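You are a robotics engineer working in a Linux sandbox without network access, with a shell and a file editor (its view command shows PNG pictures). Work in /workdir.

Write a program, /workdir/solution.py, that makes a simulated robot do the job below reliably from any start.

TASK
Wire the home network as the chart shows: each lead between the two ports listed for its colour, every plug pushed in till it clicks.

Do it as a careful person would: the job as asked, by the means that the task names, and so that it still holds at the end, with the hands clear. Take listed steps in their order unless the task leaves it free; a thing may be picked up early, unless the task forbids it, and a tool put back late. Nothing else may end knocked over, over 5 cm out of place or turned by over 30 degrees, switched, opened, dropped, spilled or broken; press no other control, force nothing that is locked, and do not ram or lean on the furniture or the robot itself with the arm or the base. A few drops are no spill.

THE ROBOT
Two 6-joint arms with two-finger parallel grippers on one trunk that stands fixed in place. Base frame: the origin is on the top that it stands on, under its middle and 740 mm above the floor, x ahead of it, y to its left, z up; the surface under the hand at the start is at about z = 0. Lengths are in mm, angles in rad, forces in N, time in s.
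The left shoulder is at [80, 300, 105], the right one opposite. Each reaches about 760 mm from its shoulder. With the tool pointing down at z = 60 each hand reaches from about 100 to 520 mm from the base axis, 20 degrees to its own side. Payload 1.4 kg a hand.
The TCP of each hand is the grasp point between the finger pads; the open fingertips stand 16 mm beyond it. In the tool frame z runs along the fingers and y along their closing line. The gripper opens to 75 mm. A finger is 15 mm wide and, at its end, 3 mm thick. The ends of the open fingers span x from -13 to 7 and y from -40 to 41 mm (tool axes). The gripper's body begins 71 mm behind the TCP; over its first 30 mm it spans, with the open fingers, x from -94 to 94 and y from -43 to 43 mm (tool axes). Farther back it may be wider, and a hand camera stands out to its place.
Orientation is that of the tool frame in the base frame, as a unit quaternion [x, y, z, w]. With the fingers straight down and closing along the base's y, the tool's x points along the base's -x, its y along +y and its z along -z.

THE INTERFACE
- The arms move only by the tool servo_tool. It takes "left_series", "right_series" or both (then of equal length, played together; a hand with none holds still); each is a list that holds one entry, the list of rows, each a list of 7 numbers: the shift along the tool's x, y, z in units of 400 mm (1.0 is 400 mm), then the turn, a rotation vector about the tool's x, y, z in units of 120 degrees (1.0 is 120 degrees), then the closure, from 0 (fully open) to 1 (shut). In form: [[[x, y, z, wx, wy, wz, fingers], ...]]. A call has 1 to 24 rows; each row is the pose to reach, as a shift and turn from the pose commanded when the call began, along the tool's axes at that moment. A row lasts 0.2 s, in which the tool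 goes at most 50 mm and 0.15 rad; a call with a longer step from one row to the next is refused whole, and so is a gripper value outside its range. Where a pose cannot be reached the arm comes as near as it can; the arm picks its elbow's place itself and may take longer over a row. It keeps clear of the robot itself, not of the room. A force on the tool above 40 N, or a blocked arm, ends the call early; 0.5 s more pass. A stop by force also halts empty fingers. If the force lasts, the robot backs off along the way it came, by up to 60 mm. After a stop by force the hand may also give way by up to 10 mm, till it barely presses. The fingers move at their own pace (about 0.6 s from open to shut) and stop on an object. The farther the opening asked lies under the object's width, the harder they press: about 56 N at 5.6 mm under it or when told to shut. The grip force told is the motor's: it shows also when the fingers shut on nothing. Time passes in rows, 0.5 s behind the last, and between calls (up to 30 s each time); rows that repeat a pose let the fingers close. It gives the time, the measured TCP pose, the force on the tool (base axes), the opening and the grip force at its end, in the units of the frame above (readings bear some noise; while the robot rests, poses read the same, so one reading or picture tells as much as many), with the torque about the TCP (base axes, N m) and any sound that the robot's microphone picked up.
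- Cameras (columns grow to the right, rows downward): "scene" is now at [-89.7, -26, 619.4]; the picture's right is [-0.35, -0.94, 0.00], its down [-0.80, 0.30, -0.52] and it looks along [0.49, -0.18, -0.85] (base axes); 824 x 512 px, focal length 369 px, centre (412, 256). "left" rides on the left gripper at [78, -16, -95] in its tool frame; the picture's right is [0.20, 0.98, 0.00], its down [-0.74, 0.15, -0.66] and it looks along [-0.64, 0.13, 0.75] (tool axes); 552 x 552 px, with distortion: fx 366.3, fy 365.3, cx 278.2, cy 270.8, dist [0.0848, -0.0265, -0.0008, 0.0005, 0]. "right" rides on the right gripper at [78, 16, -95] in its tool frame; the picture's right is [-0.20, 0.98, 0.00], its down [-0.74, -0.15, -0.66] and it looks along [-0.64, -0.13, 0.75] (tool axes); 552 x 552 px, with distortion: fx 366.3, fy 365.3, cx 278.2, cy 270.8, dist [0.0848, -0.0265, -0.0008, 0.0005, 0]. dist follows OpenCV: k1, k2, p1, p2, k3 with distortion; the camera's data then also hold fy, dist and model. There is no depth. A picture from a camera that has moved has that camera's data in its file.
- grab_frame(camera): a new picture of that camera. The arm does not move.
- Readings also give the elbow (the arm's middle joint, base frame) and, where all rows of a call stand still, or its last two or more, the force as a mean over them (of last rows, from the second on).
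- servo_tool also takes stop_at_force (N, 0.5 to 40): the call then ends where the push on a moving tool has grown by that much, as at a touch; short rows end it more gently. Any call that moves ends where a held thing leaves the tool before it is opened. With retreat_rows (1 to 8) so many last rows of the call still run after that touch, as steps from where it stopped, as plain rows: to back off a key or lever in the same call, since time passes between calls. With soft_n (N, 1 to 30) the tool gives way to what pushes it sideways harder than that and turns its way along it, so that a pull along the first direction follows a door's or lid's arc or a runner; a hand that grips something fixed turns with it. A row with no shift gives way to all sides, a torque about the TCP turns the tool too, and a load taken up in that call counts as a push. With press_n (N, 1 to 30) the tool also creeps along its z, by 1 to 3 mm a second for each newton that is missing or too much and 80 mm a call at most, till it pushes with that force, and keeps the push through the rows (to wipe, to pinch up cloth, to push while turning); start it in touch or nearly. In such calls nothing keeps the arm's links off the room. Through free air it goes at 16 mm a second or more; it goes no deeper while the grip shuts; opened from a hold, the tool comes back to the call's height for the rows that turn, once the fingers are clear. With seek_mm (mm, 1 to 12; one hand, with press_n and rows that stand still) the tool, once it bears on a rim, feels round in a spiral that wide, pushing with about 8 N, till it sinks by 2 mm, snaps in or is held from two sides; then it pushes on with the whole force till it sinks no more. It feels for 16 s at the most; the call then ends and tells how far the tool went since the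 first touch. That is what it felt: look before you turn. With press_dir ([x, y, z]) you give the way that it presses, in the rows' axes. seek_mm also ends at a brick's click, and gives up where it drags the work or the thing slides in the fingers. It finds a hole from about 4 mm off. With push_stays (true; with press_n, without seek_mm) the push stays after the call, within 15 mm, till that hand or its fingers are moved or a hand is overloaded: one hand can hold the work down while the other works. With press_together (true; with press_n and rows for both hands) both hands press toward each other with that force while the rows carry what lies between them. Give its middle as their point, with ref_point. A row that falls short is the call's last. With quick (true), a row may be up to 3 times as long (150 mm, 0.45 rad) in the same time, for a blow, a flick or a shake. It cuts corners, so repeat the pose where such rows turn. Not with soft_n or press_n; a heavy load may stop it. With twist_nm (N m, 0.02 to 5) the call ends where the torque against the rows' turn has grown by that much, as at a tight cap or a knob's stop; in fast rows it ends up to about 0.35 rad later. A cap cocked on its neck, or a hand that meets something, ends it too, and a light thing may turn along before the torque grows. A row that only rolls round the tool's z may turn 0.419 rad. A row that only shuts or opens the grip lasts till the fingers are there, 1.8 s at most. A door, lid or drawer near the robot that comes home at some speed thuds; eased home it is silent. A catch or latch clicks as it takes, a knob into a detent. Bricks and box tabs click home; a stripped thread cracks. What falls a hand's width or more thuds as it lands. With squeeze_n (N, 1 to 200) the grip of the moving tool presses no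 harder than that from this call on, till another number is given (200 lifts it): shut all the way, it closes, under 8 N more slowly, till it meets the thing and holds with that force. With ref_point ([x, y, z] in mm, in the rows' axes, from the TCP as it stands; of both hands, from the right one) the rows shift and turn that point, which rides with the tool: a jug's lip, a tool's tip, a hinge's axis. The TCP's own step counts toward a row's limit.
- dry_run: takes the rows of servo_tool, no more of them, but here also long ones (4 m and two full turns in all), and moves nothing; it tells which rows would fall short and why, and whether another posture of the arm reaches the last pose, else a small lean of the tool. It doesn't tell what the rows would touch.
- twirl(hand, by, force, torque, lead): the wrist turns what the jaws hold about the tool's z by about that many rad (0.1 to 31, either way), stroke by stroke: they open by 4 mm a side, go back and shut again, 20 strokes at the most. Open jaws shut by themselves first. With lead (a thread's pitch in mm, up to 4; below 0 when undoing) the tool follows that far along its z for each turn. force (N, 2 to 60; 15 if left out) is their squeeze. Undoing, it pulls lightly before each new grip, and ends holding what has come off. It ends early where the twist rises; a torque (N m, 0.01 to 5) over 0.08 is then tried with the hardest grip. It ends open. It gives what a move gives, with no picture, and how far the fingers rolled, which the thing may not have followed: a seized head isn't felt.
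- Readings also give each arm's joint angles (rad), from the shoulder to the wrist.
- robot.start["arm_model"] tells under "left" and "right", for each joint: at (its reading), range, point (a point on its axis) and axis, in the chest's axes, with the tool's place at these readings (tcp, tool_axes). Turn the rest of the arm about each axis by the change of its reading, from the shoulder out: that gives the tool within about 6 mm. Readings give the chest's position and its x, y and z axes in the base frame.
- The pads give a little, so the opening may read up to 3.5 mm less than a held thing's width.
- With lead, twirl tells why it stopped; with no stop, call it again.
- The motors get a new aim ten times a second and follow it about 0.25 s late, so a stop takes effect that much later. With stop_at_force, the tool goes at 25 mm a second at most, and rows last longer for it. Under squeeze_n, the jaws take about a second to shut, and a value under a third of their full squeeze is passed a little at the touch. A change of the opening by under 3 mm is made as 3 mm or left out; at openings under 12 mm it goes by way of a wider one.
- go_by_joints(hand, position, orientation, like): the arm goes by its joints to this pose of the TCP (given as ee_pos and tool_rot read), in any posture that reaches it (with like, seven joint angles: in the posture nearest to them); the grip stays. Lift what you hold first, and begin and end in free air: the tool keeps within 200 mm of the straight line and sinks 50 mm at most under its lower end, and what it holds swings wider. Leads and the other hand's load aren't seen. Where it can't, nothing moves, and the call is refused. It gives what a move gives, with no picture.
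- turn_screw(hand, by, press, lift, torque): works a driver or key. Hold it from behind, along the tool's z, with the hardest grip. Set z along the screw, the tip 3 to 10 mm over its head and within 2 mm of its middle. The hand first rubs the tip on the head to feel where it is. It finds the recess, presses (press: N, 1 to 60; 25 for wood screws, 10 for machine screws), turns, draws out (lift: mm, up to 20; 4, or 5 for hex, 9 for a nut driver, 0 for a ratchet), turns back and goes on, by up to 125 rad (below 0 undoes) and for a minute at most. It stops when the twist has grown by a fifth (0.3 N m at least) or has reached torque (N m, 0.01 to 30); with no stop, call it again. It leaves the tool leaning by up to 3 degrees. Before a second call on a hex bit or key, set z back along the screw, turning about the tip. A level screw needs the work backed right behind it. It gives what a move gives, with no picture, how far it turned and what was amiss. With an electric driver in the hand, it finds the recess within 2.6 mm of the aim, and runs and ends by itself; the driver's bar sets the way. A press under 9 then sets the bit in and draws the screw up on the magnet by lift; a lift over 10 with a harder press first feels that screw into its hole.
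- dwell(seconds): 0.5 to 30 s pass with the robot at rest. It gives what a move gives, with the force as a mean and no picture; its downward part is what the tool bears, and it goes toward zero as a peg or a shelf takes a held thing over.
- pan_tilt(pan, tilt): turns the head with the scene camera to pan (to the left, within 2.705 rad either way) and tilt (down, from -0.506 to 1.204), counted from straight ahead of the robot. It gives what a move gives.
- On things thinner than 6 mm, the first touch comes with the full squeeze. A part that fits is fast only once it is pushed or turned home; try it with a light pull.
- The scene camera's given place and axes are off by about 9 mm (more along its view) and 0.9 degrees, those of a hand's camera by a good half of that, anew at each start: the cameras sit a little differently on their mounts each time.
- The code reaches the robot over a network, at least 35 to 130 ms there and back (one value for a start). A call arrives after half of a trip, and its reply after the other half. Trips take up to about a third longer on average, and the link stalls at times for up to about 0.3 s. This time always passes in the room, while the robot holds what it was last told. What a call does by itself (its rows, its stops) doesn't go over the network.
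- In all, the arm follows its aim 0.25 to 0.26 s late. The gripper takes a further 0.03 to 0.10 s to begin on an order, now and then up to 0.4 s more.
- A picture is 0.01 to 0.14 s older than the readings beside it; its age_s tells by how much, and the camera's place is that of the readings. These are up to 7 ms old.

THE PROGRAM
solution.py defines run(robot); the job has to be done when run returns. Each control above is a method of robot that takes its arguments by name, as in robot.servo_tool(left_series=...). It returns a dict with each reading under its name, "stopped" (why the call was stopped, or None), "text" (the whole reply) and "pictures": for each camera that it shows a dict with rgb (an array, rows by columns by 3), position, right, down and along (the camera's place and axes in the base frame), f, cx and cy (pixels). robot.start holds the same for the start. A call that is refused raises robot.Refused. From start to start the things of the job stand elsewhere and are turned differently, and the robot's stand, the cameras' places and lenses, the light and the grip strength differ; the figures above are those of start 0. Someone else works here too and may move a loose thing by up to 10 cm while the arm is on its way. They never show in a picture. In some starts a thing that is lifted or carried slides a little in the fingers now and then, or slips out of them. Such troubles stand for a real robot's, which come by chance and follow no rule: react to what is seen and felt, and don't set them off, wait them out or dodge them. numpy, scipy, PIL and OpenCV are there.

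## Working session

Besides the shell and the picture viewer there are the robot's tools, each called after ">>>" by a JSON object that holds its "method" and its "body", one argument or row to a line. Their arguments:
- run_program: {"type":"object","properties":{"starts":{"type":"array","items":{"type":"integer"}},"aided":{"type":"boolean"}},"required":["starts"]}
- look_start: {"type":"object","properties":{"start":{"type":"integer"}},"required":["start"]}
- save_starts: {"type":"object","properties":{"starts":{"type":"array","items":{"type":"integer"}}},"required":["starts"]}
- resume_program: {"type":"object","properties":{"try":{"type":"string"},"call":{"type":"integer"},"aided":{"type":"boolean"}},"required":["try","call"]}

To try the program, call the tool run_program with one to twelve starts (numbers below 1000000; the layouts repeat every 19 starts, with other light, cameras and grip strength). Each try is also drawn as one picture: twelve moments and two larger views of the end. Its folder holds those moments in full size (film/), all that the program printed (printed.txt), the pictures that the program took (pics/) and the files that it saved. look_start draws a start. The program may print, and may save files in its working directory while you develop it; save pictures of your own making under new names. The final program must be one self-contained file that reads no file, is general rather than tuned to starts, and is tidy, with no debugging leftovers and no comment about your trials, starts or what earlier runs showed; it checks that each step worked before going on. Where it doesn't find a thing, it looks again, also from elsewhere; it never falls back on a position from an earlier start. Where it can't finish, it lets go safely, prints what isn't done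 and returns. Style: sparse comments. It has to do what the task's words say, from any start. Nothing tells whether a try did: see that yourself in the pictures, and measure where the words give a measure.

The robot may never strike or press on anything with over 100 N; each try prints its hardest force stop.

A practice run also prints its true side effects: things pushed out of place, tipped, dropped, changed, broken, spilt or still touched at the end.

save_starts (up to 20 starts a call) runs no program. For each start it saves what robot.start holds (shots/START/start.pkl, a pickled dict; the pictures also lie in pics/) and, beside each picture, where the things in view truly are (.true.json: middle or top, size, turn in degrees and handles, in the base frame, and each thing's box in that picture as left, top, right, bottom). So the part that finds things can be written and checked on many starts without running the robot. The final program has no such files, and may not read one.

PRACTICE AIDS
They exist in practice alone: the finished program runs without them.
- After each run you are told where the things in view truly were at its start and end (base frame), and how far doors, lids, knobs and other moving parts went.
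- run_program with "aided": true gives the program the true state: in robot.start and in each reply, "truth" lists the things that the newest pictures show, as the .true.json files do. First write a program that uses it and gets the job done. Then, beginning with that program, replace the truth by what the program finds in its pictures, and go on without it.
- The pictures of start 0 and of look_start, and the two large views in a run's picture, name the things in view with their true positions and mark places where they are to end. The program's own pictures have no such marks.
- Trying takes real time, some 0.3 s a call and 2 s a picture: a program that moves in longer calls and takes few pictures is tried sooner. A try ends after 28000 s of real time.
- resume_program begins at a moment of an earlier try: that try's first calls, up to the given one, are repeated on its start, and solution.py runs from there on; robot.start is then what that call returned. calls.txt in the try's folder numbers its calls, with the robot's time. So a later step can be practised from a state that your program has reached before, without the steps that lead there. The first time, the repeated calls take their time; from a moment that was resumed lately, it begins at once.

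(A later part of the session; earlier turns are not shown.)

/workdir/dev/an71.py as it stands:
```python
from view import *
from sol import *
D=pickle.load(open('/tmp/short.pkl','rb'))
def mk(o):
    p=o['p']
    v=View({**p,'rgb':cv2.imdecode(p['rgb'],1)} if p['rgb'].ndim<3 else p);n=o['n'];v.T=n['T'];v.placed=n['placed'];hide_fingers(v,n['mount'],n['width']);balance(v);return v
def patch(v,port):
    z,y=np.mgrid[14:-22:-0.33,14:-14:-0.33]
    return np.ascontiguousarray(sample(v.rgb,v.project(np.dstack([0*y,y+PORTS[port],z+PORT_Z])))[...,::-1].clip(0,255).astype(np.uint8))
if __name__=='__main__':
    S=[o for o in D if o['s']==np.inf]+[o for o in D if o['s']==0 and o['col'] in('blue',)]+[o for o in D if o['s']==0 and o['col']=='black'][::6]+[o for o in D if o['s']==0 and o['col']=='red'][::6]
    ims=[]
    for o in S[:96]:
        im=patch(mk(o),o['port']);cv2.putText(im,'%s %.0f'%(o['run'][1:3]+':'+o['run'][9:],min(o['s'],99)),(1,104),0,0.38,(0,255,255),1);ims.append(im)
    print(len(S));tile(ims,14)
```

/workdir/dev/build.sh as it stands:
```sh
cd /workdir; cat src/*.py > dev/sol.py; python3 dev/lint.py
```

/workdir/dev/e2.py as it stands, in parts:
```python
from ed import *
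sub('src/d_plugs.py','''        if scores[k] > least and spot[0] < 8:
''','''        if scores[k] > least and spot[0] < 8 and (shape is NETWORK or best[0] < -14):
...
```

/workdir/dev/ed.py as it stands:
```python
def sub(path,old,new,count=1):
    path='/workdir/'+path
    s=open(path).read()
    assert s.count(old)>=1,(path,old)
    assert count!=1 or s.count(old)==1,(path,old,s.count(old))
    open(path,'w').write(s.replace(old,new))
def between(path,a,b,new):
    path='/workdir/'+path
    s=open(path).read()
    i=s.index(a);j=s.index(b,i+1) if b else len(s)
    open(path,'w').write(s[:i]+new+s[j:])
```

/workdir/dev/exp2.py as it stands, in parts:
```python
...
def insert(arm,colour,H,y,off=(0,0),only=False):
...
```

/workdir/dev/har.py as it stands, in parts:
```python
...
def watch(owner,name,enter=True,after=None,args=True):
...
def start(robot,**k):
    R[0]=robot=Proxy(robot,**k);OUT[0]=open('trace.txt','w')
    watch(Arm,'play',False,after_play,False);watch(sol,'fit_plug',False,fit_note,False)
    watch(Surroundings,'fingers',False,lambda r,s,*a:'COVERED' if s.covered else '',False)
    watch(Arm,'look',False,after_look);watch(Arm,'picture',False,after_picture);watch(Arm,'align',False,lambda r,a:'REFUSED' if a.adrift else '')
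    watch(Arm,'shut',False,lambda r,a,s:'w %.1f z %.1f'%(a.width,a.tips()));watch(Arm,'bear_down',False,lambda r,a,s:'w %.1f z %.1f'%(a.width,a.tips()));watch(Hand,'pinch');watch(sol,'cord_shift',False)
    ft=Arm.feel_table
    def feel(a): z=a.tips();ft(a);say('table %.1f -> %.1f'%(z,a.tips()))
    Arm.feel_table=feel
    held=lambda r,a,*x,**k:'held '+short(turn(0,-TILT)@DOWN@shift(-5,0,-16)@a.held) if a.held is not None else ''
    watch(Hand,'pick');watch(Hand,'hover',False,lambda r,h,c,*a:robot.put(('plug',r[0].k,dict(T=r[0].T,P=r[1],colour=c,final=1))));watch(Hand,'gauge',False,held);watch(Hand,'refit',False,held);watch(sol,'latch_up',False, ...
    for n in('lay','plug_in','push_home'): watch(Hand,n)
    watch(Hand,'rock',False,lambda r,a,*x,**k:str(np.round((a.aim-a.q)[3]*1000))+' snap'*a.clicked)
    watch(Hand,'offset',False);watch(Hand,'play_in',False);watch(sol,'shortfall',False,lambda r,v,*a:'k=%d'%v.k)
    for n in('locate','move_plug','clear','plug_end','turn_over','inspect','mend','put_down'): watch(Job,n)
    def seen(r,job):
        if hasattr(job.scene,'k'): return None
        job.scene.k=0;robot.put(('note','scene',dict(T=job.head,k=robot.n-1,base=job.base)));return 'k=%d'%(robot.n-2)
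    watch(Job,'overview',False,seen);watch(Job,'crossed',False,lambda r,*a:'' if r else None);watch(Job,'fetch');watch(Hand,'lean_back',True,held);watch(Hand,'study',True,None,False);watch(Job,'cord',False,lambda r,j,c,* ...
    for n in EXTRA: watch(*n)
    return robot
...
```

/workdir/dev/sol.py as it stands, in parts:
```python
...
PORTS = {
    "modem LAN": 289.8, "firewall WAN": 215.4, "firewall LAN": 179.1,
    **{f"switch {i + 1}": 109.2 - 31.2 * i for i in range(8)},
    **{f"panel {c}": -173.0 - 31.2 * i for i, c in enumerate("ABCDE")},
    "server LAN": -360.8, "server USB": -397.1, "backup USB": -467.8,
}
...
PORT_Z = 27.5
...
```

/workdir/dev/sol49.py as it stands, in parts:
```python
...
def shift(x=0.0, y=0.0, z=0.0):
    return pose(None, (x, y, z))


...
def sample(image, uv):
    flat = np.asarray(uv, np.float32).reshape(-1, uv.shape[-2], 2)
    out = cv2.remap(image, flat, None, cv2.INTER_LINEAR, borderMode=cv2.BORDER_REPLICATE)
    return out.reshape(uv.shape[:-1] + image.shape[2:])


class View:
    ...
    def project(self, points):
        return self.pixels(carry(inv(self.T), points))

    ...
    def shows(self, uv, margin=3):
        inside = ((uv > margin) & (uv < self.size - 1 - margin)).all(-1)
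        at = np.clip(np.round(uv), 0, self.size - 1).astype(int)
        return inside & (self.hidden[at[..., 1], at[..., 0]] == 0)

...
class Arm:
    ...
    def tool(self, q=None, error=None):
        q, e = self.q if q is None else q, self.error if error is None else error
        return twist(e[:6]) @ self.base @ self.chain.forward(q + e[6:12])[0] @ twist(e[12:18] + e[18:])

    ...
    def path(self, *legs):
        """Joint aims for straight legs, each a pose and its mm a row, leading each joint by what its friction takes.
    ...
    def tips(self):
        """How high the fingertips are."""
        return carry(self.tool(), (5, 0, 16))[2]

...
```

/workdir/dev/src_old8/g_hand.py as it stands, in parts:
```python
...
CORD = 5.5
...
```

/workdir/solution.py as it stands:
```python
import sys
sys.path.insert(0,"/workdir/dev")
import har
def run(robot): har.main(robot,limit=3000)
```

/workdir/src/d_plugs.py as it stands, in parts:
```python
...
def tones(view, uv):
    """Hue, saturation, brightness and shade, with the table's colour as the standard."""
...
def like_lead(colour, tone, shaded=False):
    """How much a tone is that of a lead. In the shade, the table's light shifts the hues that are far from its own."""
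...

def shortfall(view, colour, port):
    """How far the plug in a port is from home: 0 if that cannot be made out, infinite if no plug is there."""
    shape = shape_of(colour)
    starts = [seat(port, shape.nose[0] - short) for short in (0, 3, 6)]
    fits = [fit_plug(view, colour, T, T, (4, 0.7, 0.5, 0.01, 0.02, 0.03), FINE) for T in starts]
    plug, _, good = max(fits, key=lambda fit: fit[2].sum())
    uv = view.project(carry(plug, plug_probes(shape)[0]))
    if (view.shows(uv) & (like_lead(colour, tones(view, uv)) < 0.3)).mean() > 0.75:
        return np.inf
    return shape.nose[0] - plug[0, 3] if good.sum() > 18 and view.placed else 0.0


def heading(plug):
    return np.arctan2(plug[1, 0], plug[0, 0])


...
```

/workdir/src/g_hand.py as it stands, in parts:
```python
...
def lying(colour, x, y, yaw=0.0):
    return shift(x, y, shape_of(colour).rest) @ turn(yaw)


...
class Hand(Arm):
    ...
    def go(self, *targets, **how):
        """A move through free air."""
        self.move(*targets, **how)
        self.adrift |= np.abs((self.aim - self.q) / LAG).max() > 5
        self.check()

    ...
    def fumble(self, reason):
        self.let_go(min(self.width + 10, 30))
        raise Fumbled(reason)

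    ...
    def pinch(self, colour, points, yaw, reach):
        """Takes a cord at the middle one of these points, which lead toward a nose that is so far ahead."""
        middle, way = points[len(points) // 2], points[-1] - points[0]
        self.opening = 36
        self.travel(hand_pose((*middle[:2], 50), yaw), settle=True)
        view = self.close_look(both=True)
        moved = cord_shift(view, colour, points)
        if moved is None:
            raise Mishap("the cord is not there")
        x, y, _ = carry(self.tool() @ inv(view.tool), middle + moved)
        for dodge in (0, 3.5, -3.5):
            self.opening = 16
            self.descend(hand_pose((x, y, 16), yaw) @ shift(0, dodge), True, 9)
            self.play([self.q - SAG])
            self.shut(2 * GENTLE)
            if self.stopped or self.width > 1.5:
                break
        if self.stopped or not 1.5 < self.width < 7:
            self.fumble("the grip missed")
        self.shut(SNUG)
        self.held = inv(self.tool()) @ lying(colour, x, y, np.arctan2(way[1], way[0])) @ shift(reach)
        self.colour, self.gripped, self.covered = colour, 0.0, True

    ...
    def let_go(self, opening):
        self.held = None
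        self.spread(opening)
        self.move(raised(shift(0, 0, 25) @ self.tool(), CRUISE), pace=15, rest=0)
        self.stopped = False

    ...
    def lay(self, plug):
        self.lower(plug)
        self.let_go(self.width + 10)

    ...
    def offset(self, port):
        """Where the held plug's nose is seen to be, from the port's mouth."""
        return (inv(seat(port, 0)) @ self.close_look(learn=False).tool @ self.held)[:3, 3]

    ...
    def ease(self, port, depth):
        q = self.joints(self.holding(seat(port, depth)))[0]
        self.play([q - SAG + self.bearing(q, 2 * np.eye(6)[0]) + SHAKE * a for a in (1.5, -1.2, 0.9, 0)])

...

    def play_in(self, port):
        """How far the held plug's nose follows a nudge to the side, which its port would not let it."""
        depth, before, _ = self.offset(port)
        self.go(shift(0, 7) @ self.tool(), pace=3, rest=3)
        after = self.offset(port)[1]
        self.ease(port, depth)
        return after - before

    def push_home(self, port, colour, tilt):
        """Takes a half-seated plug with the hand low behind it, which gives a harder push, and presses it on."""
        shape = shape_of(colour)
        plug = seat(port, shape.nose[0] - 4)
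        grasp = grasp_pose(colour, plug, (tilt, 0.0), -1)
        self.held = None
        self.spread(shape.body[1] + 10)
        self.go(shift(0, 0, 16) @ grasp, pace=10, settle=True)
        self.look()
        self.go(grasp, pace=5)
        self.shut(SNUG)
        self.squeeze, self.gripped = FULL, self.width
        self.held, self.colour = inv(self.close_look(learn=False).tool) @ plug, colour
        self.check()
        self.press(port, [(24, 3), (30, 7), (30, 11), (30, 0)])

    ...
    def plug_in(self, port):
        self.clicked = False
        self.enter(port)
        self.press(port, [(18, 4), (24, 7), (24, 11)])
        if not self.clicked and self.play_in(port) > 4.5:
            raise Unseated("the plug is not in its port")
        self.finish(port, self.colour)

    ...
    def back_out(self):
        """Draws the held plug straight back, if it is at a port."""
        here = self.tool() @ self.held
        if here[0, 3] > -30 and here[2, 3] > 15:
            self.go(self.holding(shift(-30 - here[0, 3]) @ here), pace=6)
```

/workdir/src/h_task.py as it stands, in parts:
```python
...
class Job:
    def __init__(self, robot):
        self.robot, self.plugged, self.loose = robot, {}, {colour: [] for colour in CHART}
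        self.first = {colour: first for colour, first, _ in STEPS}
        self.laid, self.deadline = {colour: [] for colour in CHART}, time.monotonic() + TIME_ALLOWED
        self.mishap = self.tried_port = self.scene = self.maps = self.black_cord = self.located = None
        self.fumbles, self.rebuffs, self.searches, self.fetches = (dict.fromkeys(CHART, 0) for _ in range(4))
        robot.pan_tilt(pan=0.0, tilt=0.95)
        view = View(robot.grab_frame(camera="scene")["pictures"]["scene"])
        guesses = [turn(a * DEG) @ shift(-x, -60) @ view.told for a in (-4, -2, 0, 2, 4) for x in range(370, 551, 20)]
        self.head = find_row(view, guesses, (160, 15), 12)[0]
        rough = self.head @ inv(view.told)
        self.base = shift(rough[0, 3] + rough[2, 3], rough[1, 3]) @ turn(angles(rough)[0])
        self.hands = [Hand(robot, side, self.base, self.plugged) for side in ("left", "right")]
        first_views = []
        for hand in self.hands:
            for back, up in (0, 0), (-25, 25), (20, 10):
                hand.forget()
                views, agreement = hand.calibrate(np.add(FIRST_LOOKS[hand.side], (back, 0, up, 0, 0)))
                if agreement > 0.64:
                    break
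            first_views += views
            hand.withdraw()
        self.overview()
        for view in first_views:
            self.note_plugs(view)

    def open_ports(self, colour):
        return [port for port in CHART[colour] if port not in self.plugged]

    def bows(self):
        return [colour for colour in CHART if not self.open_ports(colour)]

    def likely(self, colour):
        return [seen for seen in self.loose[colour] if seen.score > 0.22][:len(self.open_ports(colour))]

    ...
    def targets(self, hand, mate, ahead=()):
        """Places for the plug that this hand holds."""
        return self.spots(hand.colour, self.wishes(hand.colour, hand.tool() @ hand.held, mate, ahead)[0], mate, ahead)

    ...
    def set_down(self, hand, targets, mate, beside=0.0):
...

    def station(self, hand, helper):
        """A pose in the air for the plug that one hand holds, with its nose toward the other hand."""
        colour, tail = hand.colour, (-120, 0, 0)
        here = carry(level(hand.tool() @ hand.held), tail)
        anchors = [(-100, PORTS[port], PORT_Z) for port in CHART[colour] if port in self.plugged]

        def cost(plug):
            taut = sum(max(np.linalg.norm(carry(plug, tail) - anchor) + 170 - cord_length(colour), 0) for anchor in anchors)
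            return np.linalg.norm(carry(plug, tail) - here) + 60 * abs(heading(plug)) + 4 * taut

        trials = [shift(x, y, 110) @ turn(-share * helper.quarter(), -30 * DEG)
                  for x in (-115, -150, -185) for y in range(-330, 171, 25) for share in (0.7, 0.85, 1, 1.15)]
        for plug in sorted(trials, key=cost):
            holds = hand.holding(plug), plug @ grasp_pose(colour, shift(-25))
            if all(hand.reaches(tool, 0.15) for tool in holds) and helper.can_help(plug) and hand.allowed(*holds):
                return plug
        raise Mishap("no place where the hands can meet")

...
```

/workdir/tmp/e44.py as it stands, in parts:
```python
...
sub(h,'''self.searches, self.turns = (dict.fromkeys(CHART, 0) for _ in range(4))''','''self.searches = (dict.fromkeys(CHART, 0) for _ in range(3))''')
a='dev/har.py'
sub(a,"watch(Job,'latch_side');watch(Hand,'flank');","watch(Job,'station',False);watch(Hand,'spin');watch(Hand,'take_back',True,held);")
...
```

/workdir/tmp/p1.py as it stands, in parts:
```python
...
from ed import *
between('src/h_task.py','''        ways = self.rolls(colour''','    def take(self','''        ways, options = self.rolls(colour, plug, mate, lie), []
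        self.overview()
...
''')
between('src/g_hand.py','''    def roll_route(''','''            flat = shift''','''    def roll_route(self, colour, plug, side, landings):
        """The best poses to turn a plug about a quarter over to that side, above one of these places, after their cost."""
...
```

```bash
cd /workdir/dev && cat mv.py hp.py | head -60; R=049 python mv.py 4 0.65 154:1136 154:1143 154:1147 154:1153 154:1160 154:1169 154:1212 154:1229 2>&1 | tail -3
```

```text
# python3 mv.py cols scale NN:k:k-k ... : whole pictures (the last at or before k, or all in a range)
from view import *
import view
cols=int(sys.argv[1]);sc=float(sys.argv[2]);ims=[];lab=[]
for a in sys.argv[3:]:
    run,*r=a.split(':');run=run if '_' in run else os.environ['R']+'_start'+run;L=log(run);ks=[]
    for x in r:
        if '-' in x: lo,hi=map(int,x.split('-'));ks+=[k for k in range(lo,min(hi+1,len(L))) if L[k][0]=='grab_frame']
        else:
            k=min(int(x),len(L)-1)
            while L[k][0] not in('grab_frame','gap'): k-=1
            ks+=[k]*(L[k][0]!='gap')
    for k in ks:
        i=img(run,k);i=np.uint8(255*(i/255.)**float(os.environ.get('G',1)));f=sc*552/i.shape[1];ims.append(cv2.resize(i,None,fx=f,fy=f,interpolation=cv2.INTER_AREA));lab.append(f'{run[9:]}:{k}')
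    view._c.clear()
tile(ims,cols,labels=lab)
# python3 hp.py cols half run:from:to ... : crops round the TCP of all hand pictures in a range
from view import *
ims=[];lab=[];h=int(sys.argv[2])
for a in sys.argv[3:]:
    s,lo,hi=a.split(':');run=f"{os.environ['R']}_start{s}"
    for k in range(int(lo),min(int(hi)+1,len(log(run)))):
        e=log(run)[k]
        if e[0]=='grab_frame' and e[1]['camera']!='scene':
            im=img(run,k)[300-h:300+h,275-h:275+h];im=np.uint8(255*(im/255.)**float(os.environ.get('G',0.7)))
            ims.append(cv2.resize(im,(230,230),interpolation=cv2.INTER_CUBIC));lab.append(f"{s}:{k}{e[1]['camera'][0]}")
tile(ims,int(sys.argv[1]),labels=lab)
```

View /workdir/v/m.png

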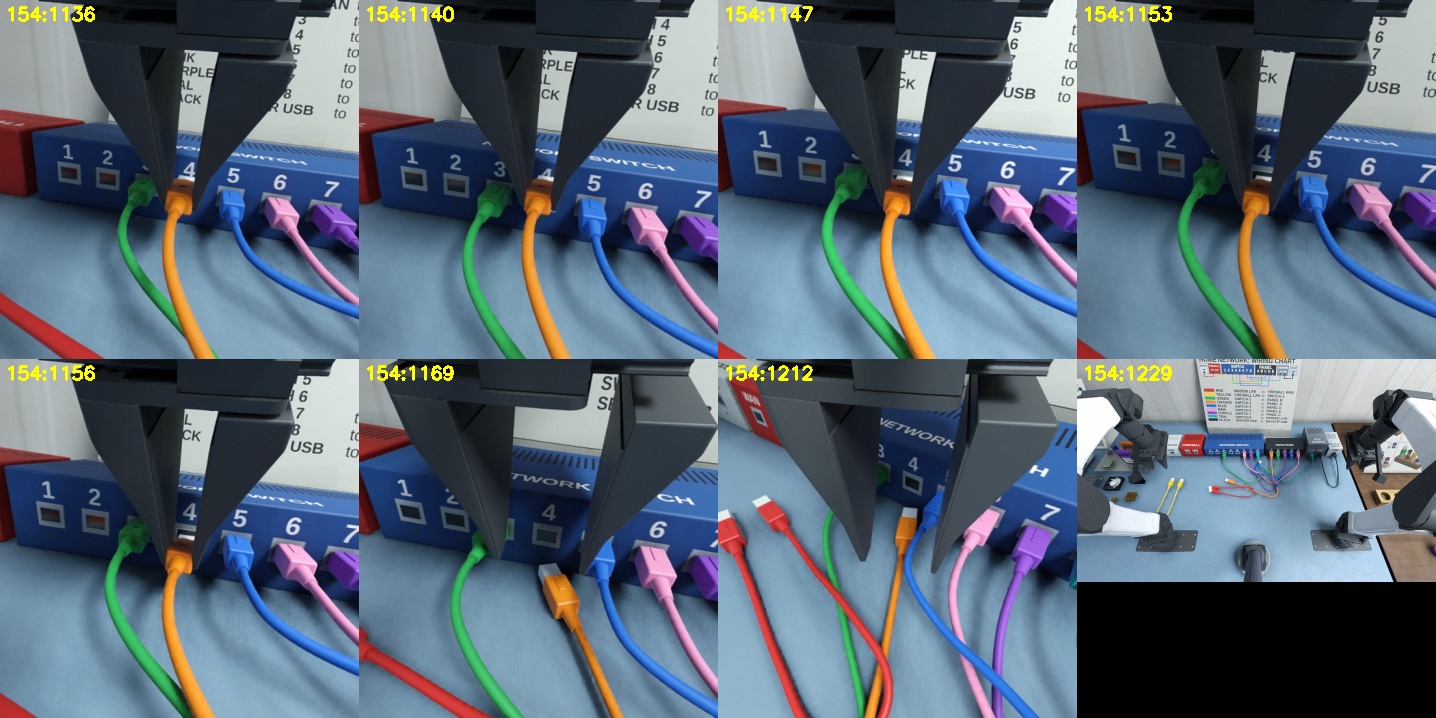

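```bash
cd /workdir && for f in runs/049_*/trace.txt; do awk -v f=$f '$3=="offset"{a=b;b=$0} $3=="play_in"{sub(/.*-> /,"",a);sub(/.*-> /,"",b);s=f" "$1" "$5$6" "a b" play "$NF;p=1;next} p&&/snap/{print s,"OK";p=0} p&&/MISHAP/{print s,$5,$6,$7,$8;p=0}' $f; done | cut -c15-170 | sed 's/.trace.txt//' | sort -t'[' -k2 -n; awk '$1>=880 && $1<=915' runs/049_start160/trace.txt | cut -c1-220
```

```text
182 2086 switch4 [0.78 -4.56 -2.60] [-2.39 -4.64 -5.51]  play -0.08 no click  
156 1656 panelA [0.81 1.87 -3.32] [0.81 4.34 -3.36]  play 2.48 the plug slipped 
154 1158 switch4 [0.84 -2.12 -3.28] [0.81 -0.89 -3.77]  play 1.23 the plug slipped 
158 1690 switch5 [3.78 0.43 -0.22] [3.80 0.45 -0.28]  play 0.02 the plug slipped 
160 902 thearm [5.89 -0.36 -0.77] [3.67 0.30 -0.44]  play stopped the arm was stopped
147 1022 serverLAN [5.95 -0.09 -0.28] [5.40 -0.37 -0.22]  play -0.28 OK
160 1192 serverUSB [6.51 0.07 -0.91] [6.56 0.10 -0.91]  play 0.03 OK
163 1440 backupUSB [6.74 -0.62 -0.77] [7.22 0.59 0.02]  play 1.21 OK
158 1544 serverLAN [6.92 -0.51 -0.36] [6.41 -0.69 -0.33]  play -0.18 OK
160 994 serverLAN [6.95 -0.32 -0.39] [6.51 -0.43 -0.36]  play -0.11 OK
147 948 serverUSB [7.39 0.10 0.43] [7.32 0.03 0.49]  play -0.07 OK
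177 1194 serverUSB [7.55 0.41 -0.97] [7.23 0.21 -0.89]  play -0.20 OK
177 573 switch3 [7.55 0.39 -0.66] [7.64 0.32 -0.77]  play -0.07 OK
145 1120 serverUSB [7.65 0.36 -0.35] [7.53 0.28 -0.34]  play -0.08 OK
154 814 serverUSB [7.90 0.40 -0.94] [7.81 0.33 -0.94]  play -0.07 OK
154 1481 modemLAN [8.04 0.18 -0.09] [8.58 -0.27 -0.58]  play -0.45 OK
154 1731 firewallWAN [8.06 0.09 -0.17] [8.28 -0.03 -0.31]  play -0.12 OK
154 885 serverLAN [8.19 -0.34 -0.56] [8.08 -0.46 -0.53]  play -0.12 OK
145 587 switch3 [9.54 0.49 -0.97] [9.54 0.42 -0.98]  play -0.07 OK
145 1268 panelD [9.77 -0.24 -0.29] [9.71 -0.33 -0.30]  play -0.09 OK
156 668 panelE [10.06 0.45 -0.09] [10.12 0.14 -0.17]  play -0.31 OK
163 544 panelB [10.09 0.43 0.64] [10.05 0.32 0.60]  play -0.11 OK
151 3316 firewallWAN [10.18 -0.12 -0.27] [10.07 -0.20 -0.19]  play -0.08 OK
160 732 panelE [10.46 -0.17 -0.52] [10.52 -0.27 -0.56]  play -0.10 OK
151 1285 serverLAN [10.60 -0.27 -0.46] [10.59 -0.28 -0.43]  play -0.00 OK
163 2389 switch4 [11.51 0.05 -0.87] [11.55 0.00 -0.90]  play -0.05 OK
179 919 serverLAN [11.97 0.09 -0.28] [11.93 0.06 -0.28]  play -0.03 OK
 880  765   plug_in R server LAN
 884  765    refit R -> (<-17.1 -358.3 40.0 | 0 1 0>,0.71) held <21.1 0.0 2.2 | 1 5 -0>
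 887  765     offset R server LAN -> [1.80 1.83 13.87] 
 888  772    gauge R server LAN -> None held <19.8 0.2 2.7 | 1 5 -0>
 891  772    offset R server LAN -> [2.43 0.55 -0.40] 
 892  778    rock R server LAN 12 4 2 0 -> True -236.0
 894  778    offset R server LAN -> [5.89 -0.36 -0.77] 
 895  782    rock R server LAN 18 11.00 3 4 -> True -371.0
 896  786    rock R server LAN 24 11.00 3 7 -> True -453.0
 897  790     play -> False STOP stopped in row 16 (right hand): the force on the tool passed its limit at 40 N (the readings are from after the stop); the commanded pose is now the m
 897  790    rock R server LAN 24 11.00 3 11 -> False 0.0
 898  791     align R -> None 
 901  791     offset R server LAN -> [3.67 0.30 -0.44] 
 902  794    play_in MISHAP the arm was stopped
 902  794   plug_in MISHAP the arm was stopped
 902  794  plug_end MISHAP the arm was stopped
 902  794  put_down R
 905  802   lay R <-104.0 -328.0 6.0 | -70 0 0>
 908  807  inspect (server LAN)
 914  807   shortfall teal server LAN -> inf k=910
 914  807  plug_end teal 0
 914  807   locate teal
```

```bash
cd /workdir/dev && cat > /tmp/e1.py <<'E'
import sys;sys.path.insert(0,'/workdir/dev')
from ed import *
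sub('src/d_plugs.py','''def shortfall(view, colour, port):''','''def vacant(view, port):
    """Whether a port's dark hole shows, with its pale rim under it."""
    spots = [[(0, PORTS[port] + y, PORT_Z + z) for y in range(-4, 5, 2)] for z in (0, -6.4)]
    hole, rim = np.median((sample(view.rgb, view.project(spots)) * view.gain).min(-1), 1) + 10
    return rim > 2 * hole


def shortfall(view, colour, port):''')
sub('src/d_plugs.py','''    if (view.shows(uv) & (like_lead(colour, tones(view, uv)) < 0.3)).mean() > 0.75:''','''    if vacant(view, port) or (view.shows(uv) & (like_lead(colour, tones(view, uv)) < 0.3)).mean() > 0.75:''')
between('src/g_hand.py','    def play_in(self, port):','    def push_home(','''    def lodged(self, port):
        """Whether the held plug's nose is seen to be inside the port, and does not follow a nudge to the side."""
        depth, before, _ = self.offset(port)
        if depth < 2:
            return False
        self.go(shift(0, 7) @ self.tool(), pace=3, rest=3)
        after = self.offset(port)[1]
        self.ease(port, depth)
        return after - before < 4.5

''')
sub('src/g_hand.py','if not self.clicked and self.play_in(port) > 4.5:','if not (self.clicked or self.lodged(port)):')
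sub('src/g_hand.py','''            if self.stopped or self.width > 1.5:
                break
        if self.stopped or not 1.5 < self.width < 7:
            self.fumble("the grip missed")
''','''            single = 2 < self.width < CORD + 1
            if self.stopped or single:
                break
        if self.stopped or not single:
            self.fumble("the grip missed, or caught another cord as well")
''')
between('src/h_task.py','''            for hand in self.hands:
                if hand.held is not None:
                    self.put_down(hand)''','    def station(','''            for hand in self.hands:
                if hand.held is not None:
                    self.put_down(hand)
                if hand.held is not None or hand.tips() < 35 and not hand.opening:
                    with suppress(Mishap):
                        hand.let_go(hand.width + 10)

    def put_down(self, hand):
        colour = hand.colour
        with suppress(Mishap):
            hand.back_out()
            others = [seen.plug for seen in self.loose[colour]] if len(self.open_ports(colour)) == 2 else []
            mate = others[-1] if others else None
            self.set_down(hand, self.targets(hand, mate), mate)
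        if hand.held is not None:
            with suppress(Mishap):
                here = hand.tool() @ hand.held
                hand.lay(lying(colour, min(here[0, 3], -60), here[1, 3], heading(here)))

''')
sub('dev/har.py',"watch(Hand,'play_in',False)","watch(Hand,'lodged',False)")
E
cat ed.py; grep -n "^CORD" ../src/*.py; python /tmp/e1.py; cd .. && diff -r src dev/src_old14 | head -120
```

```text
def sub(path,old,new,count=1):
    path='/workdir/'+path
    s=open(path).read()
    assert s.count(old)>=1,(path,old)
    assert count!=1 or s.count(old)==1,(path,old,s.count(old))
    open(path,'w').write(s.replace(old,new))
def between(path,a,b,new):
    path='/workdir/'+path
    s=open(path).read()
    i=s.index(a);j=s.index(b,i+1) if b else len(s)
    open(path,'w').write(s[:i]+new+s[j:])
../src/e_cords.py:5:CORD = 5.5
diff -r src/d_plugs.py dev/src_old14/d_plugs.py
299,305d298
< def vacant(view, port):
<     """Whether a port's dark hole shows, with its pale rim under it."""
<     spots = [[(0, PORTS[port] + y, PORT_Z + z) for y in range(-4, 5, 2)] for z in (0, -6.4)]
<     hole, rim = np.median((sample(view.rgb, view.project(spots)) * view.gain).min(-1), 1) + 10
<     return rim > 2 * hole
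< 
< 
313c306
<     if vacant(view, port) or (view.shows(uv) & (like_lead(colour, tones(view, uv)) < 0.3)).mean() > 0.75:
---
>     if (view.shows(uv) & (like_lead(colour, tones(view, uv)) < 0.3)).mean() > 0.75:
diff -r src/g_hand.py dev/src_old14/g_hand.py
353,354c353
<             single = 2 < self.width < CORD + 1
<             if self.stopped or single:
---
>             if self.stopped or self.width > 1.5:
356,357c355,356
<         if self.stopped or not single:
<             self.fumble("the grip missed, or caught another cord as well")
---
>         if self.stopped or not 1.5 < self.width < 7:
>             self.fumble("the grip missed")
536,537c535,536
<     def lodged(self, port):
<         """Whether the held plug's nose is seen to be inside the port, and does not follow a nudge to the side."""
---
>     def play_in(self, port):
>         """How far the held plug's nose follows a nudge to the side, which its port would not let it."""
539,540d537
<         if depth < 2:
<             return False
544c541
<         return after - before < 4.5
---
>         return after - before
575c572
<         if not (self.clicked or self.lodged(port)):
---
>         if not self.clicked and self.play_in(port) > 4.5:
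diff -r src/h_task.py dev/src_old14/h_task.py
424,426d423
<                 if hand.held is not None or hand.tips() < 35 and not hand.opening:
<                     with suppress(Mishap):
<                         hand.let_go(hand.width + 10)
438a436,438
>         if hand.held is not None:
>             with suppress(Mishap):
>                 hand.let_go(hand.width + 10)
```

```bash
cd /workdir/dev && cat > /tmp/e2.py <<'E'
import sys;sys.path.insert(0,'/workdir/dev')
from ed import *
sub('src/g_hand.py','2 < self.width < CORD + 1','2 < self.width < CORD')
sub('src/h_task.py','''hand.tips() < 35 and not hand.opening:
                    with suppress(Mishap):
                        hand.let_go(hand.width + 10)''','''hand.tips() < 28:
                    with suppress(Mishap):
                        hand.let_go(hand.opening or hand.width + 10)''')
E
python /tmp/e2.py; cd .. && sh dev/build.sh; cd dev; cat > an73.py <<'E'
from an71 import *
n=0
for o in D:
    v=mk(o)
    if vacant(v,o['port'])!=(o['s']==np.inf): print(o['run'],o['k'],o['col'],o['port'],o['s'])
E
python an73.py; cat an47.py; timeout 500 python an47.py 2>&1 | tail
```

```text
045_start112 2291 red firewall WAN 0.0
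047_start121 2368 red firewall WAN 0.0
047_start125 3234 blue switch 5 0.0
048_start139 1839 blue switch 5 0.0
048_start139 2317 blue switch 5 0.0
048_start139 2809 blue switch 5 0.0
048_start144 2252 blue switch 5 0.0
048_start144 2698 blue switch 5 0.0
048_start144 3101 blue switch 5 0.0
048_start144 3390 blue switch 5 0.0
049_start154 1169 orange switch 4 inf
049_start154 1896 blue switch 5 0.0
049_start158 1701 blue switch 5 0.0
049_start177 1375 blue switch 5 0.0
# smoke test with a fake robot that follows its aims
from mock import *
import sol,copy
from view import pic
home=Hand.home;Hand.home=lambda self:hand_pose((*carry(self.base, (300, 345 if self.side == "left" else -345, 0))[:2], 150), 0, 12 * DEG)
j=job_of('045_start104')
print({c:[(round(s.score,2),s.middle[:2].round()) for s in j.loose[c]] for c in CHART})
Hand.home=home
P=pic('044_start38',252)
class Fake:
    Refused=ZeroDivisionError
    def grab_frame(s,camera): return {'pictures':{camera:P}}
    def dry_run(s,**k): return {'text':'ok'}
for h in j.hands: h.robot=Fake()
def play(a,aims):
    aims=a.spaced(aims);a.rows(aims);a.aim=aims[-1];a.q=aims[-1]+SAG;a.width=a.opening or W[0];return True
W=[13.4]
Arm.play=play
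H=j.hands[1];P0=lying('teal',-100,-300)
H.travel(grasp_pose('teal',P0,LIGHT[0]));H.close_on('teal',P0,3,False);print(H.on_side(),H.firm(),H.bare())
H.lean_back(P0);print(H.firm(),H.latch)
H.study(raised(P0,85));print(H.latch)
import time;t=time.time();j.turn_over(H,True);print('ok',time.time()-t,H.held[:3,3])
H.held=None
W[0]=3.8
sol.cord_shift=lambda *a:np.zeros(3)
sc=j.scene
for c in 'black','teal','red','green':
  for p in None,j.loose[c][0].plug:
    j.scene=sc
    try: j.fetch(c,p,None);print('fetched',c,j.laid[c][-1][:3,3])
    except Mishap as e: print(c,e)
[np.float64(0.1575495402018229), np.float64(0.1575495402018229)]
ok 0.4627408981323242 [-26.05  -0.    26.42]
fetched black [-112.   -384.      4.45]
fetched black [ -88.   -384.      4.45]
fetched teal [-132. -440.    6.]
fetched teal [-116. -424.    6.]
fetched red [-92. 256.   6.]
fetched red [-72. 244.   6.]
fetched green [-180.  -88.    6.]
fetched green [-196. -104.    6.]
```

```bash
cd /workdir && cp -r src dev/src_old15 && cp dev/sol.py dev/sol50.py && printf 'import sys\nsys.path.insert(0,"/workdir/dev")\nimport har\ndef run(robot): har.main(robot,limit=4000)\n' > solution.py && ls shots | tr '\n' ' ' && ls shots/1 shots/1/pics
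```

```text
0 1 10 11 12 13 14 15 16 17 18 2 3 4 5 6 7 8 9 shots/1:
pics
start.pkl

shots/1/pics:
000_left.json
000_left.png
000_left.true.json
000_right.json
000_right.png
000_right.true.json
000_scene.json
000_scene.png
000_scene.true.json
```

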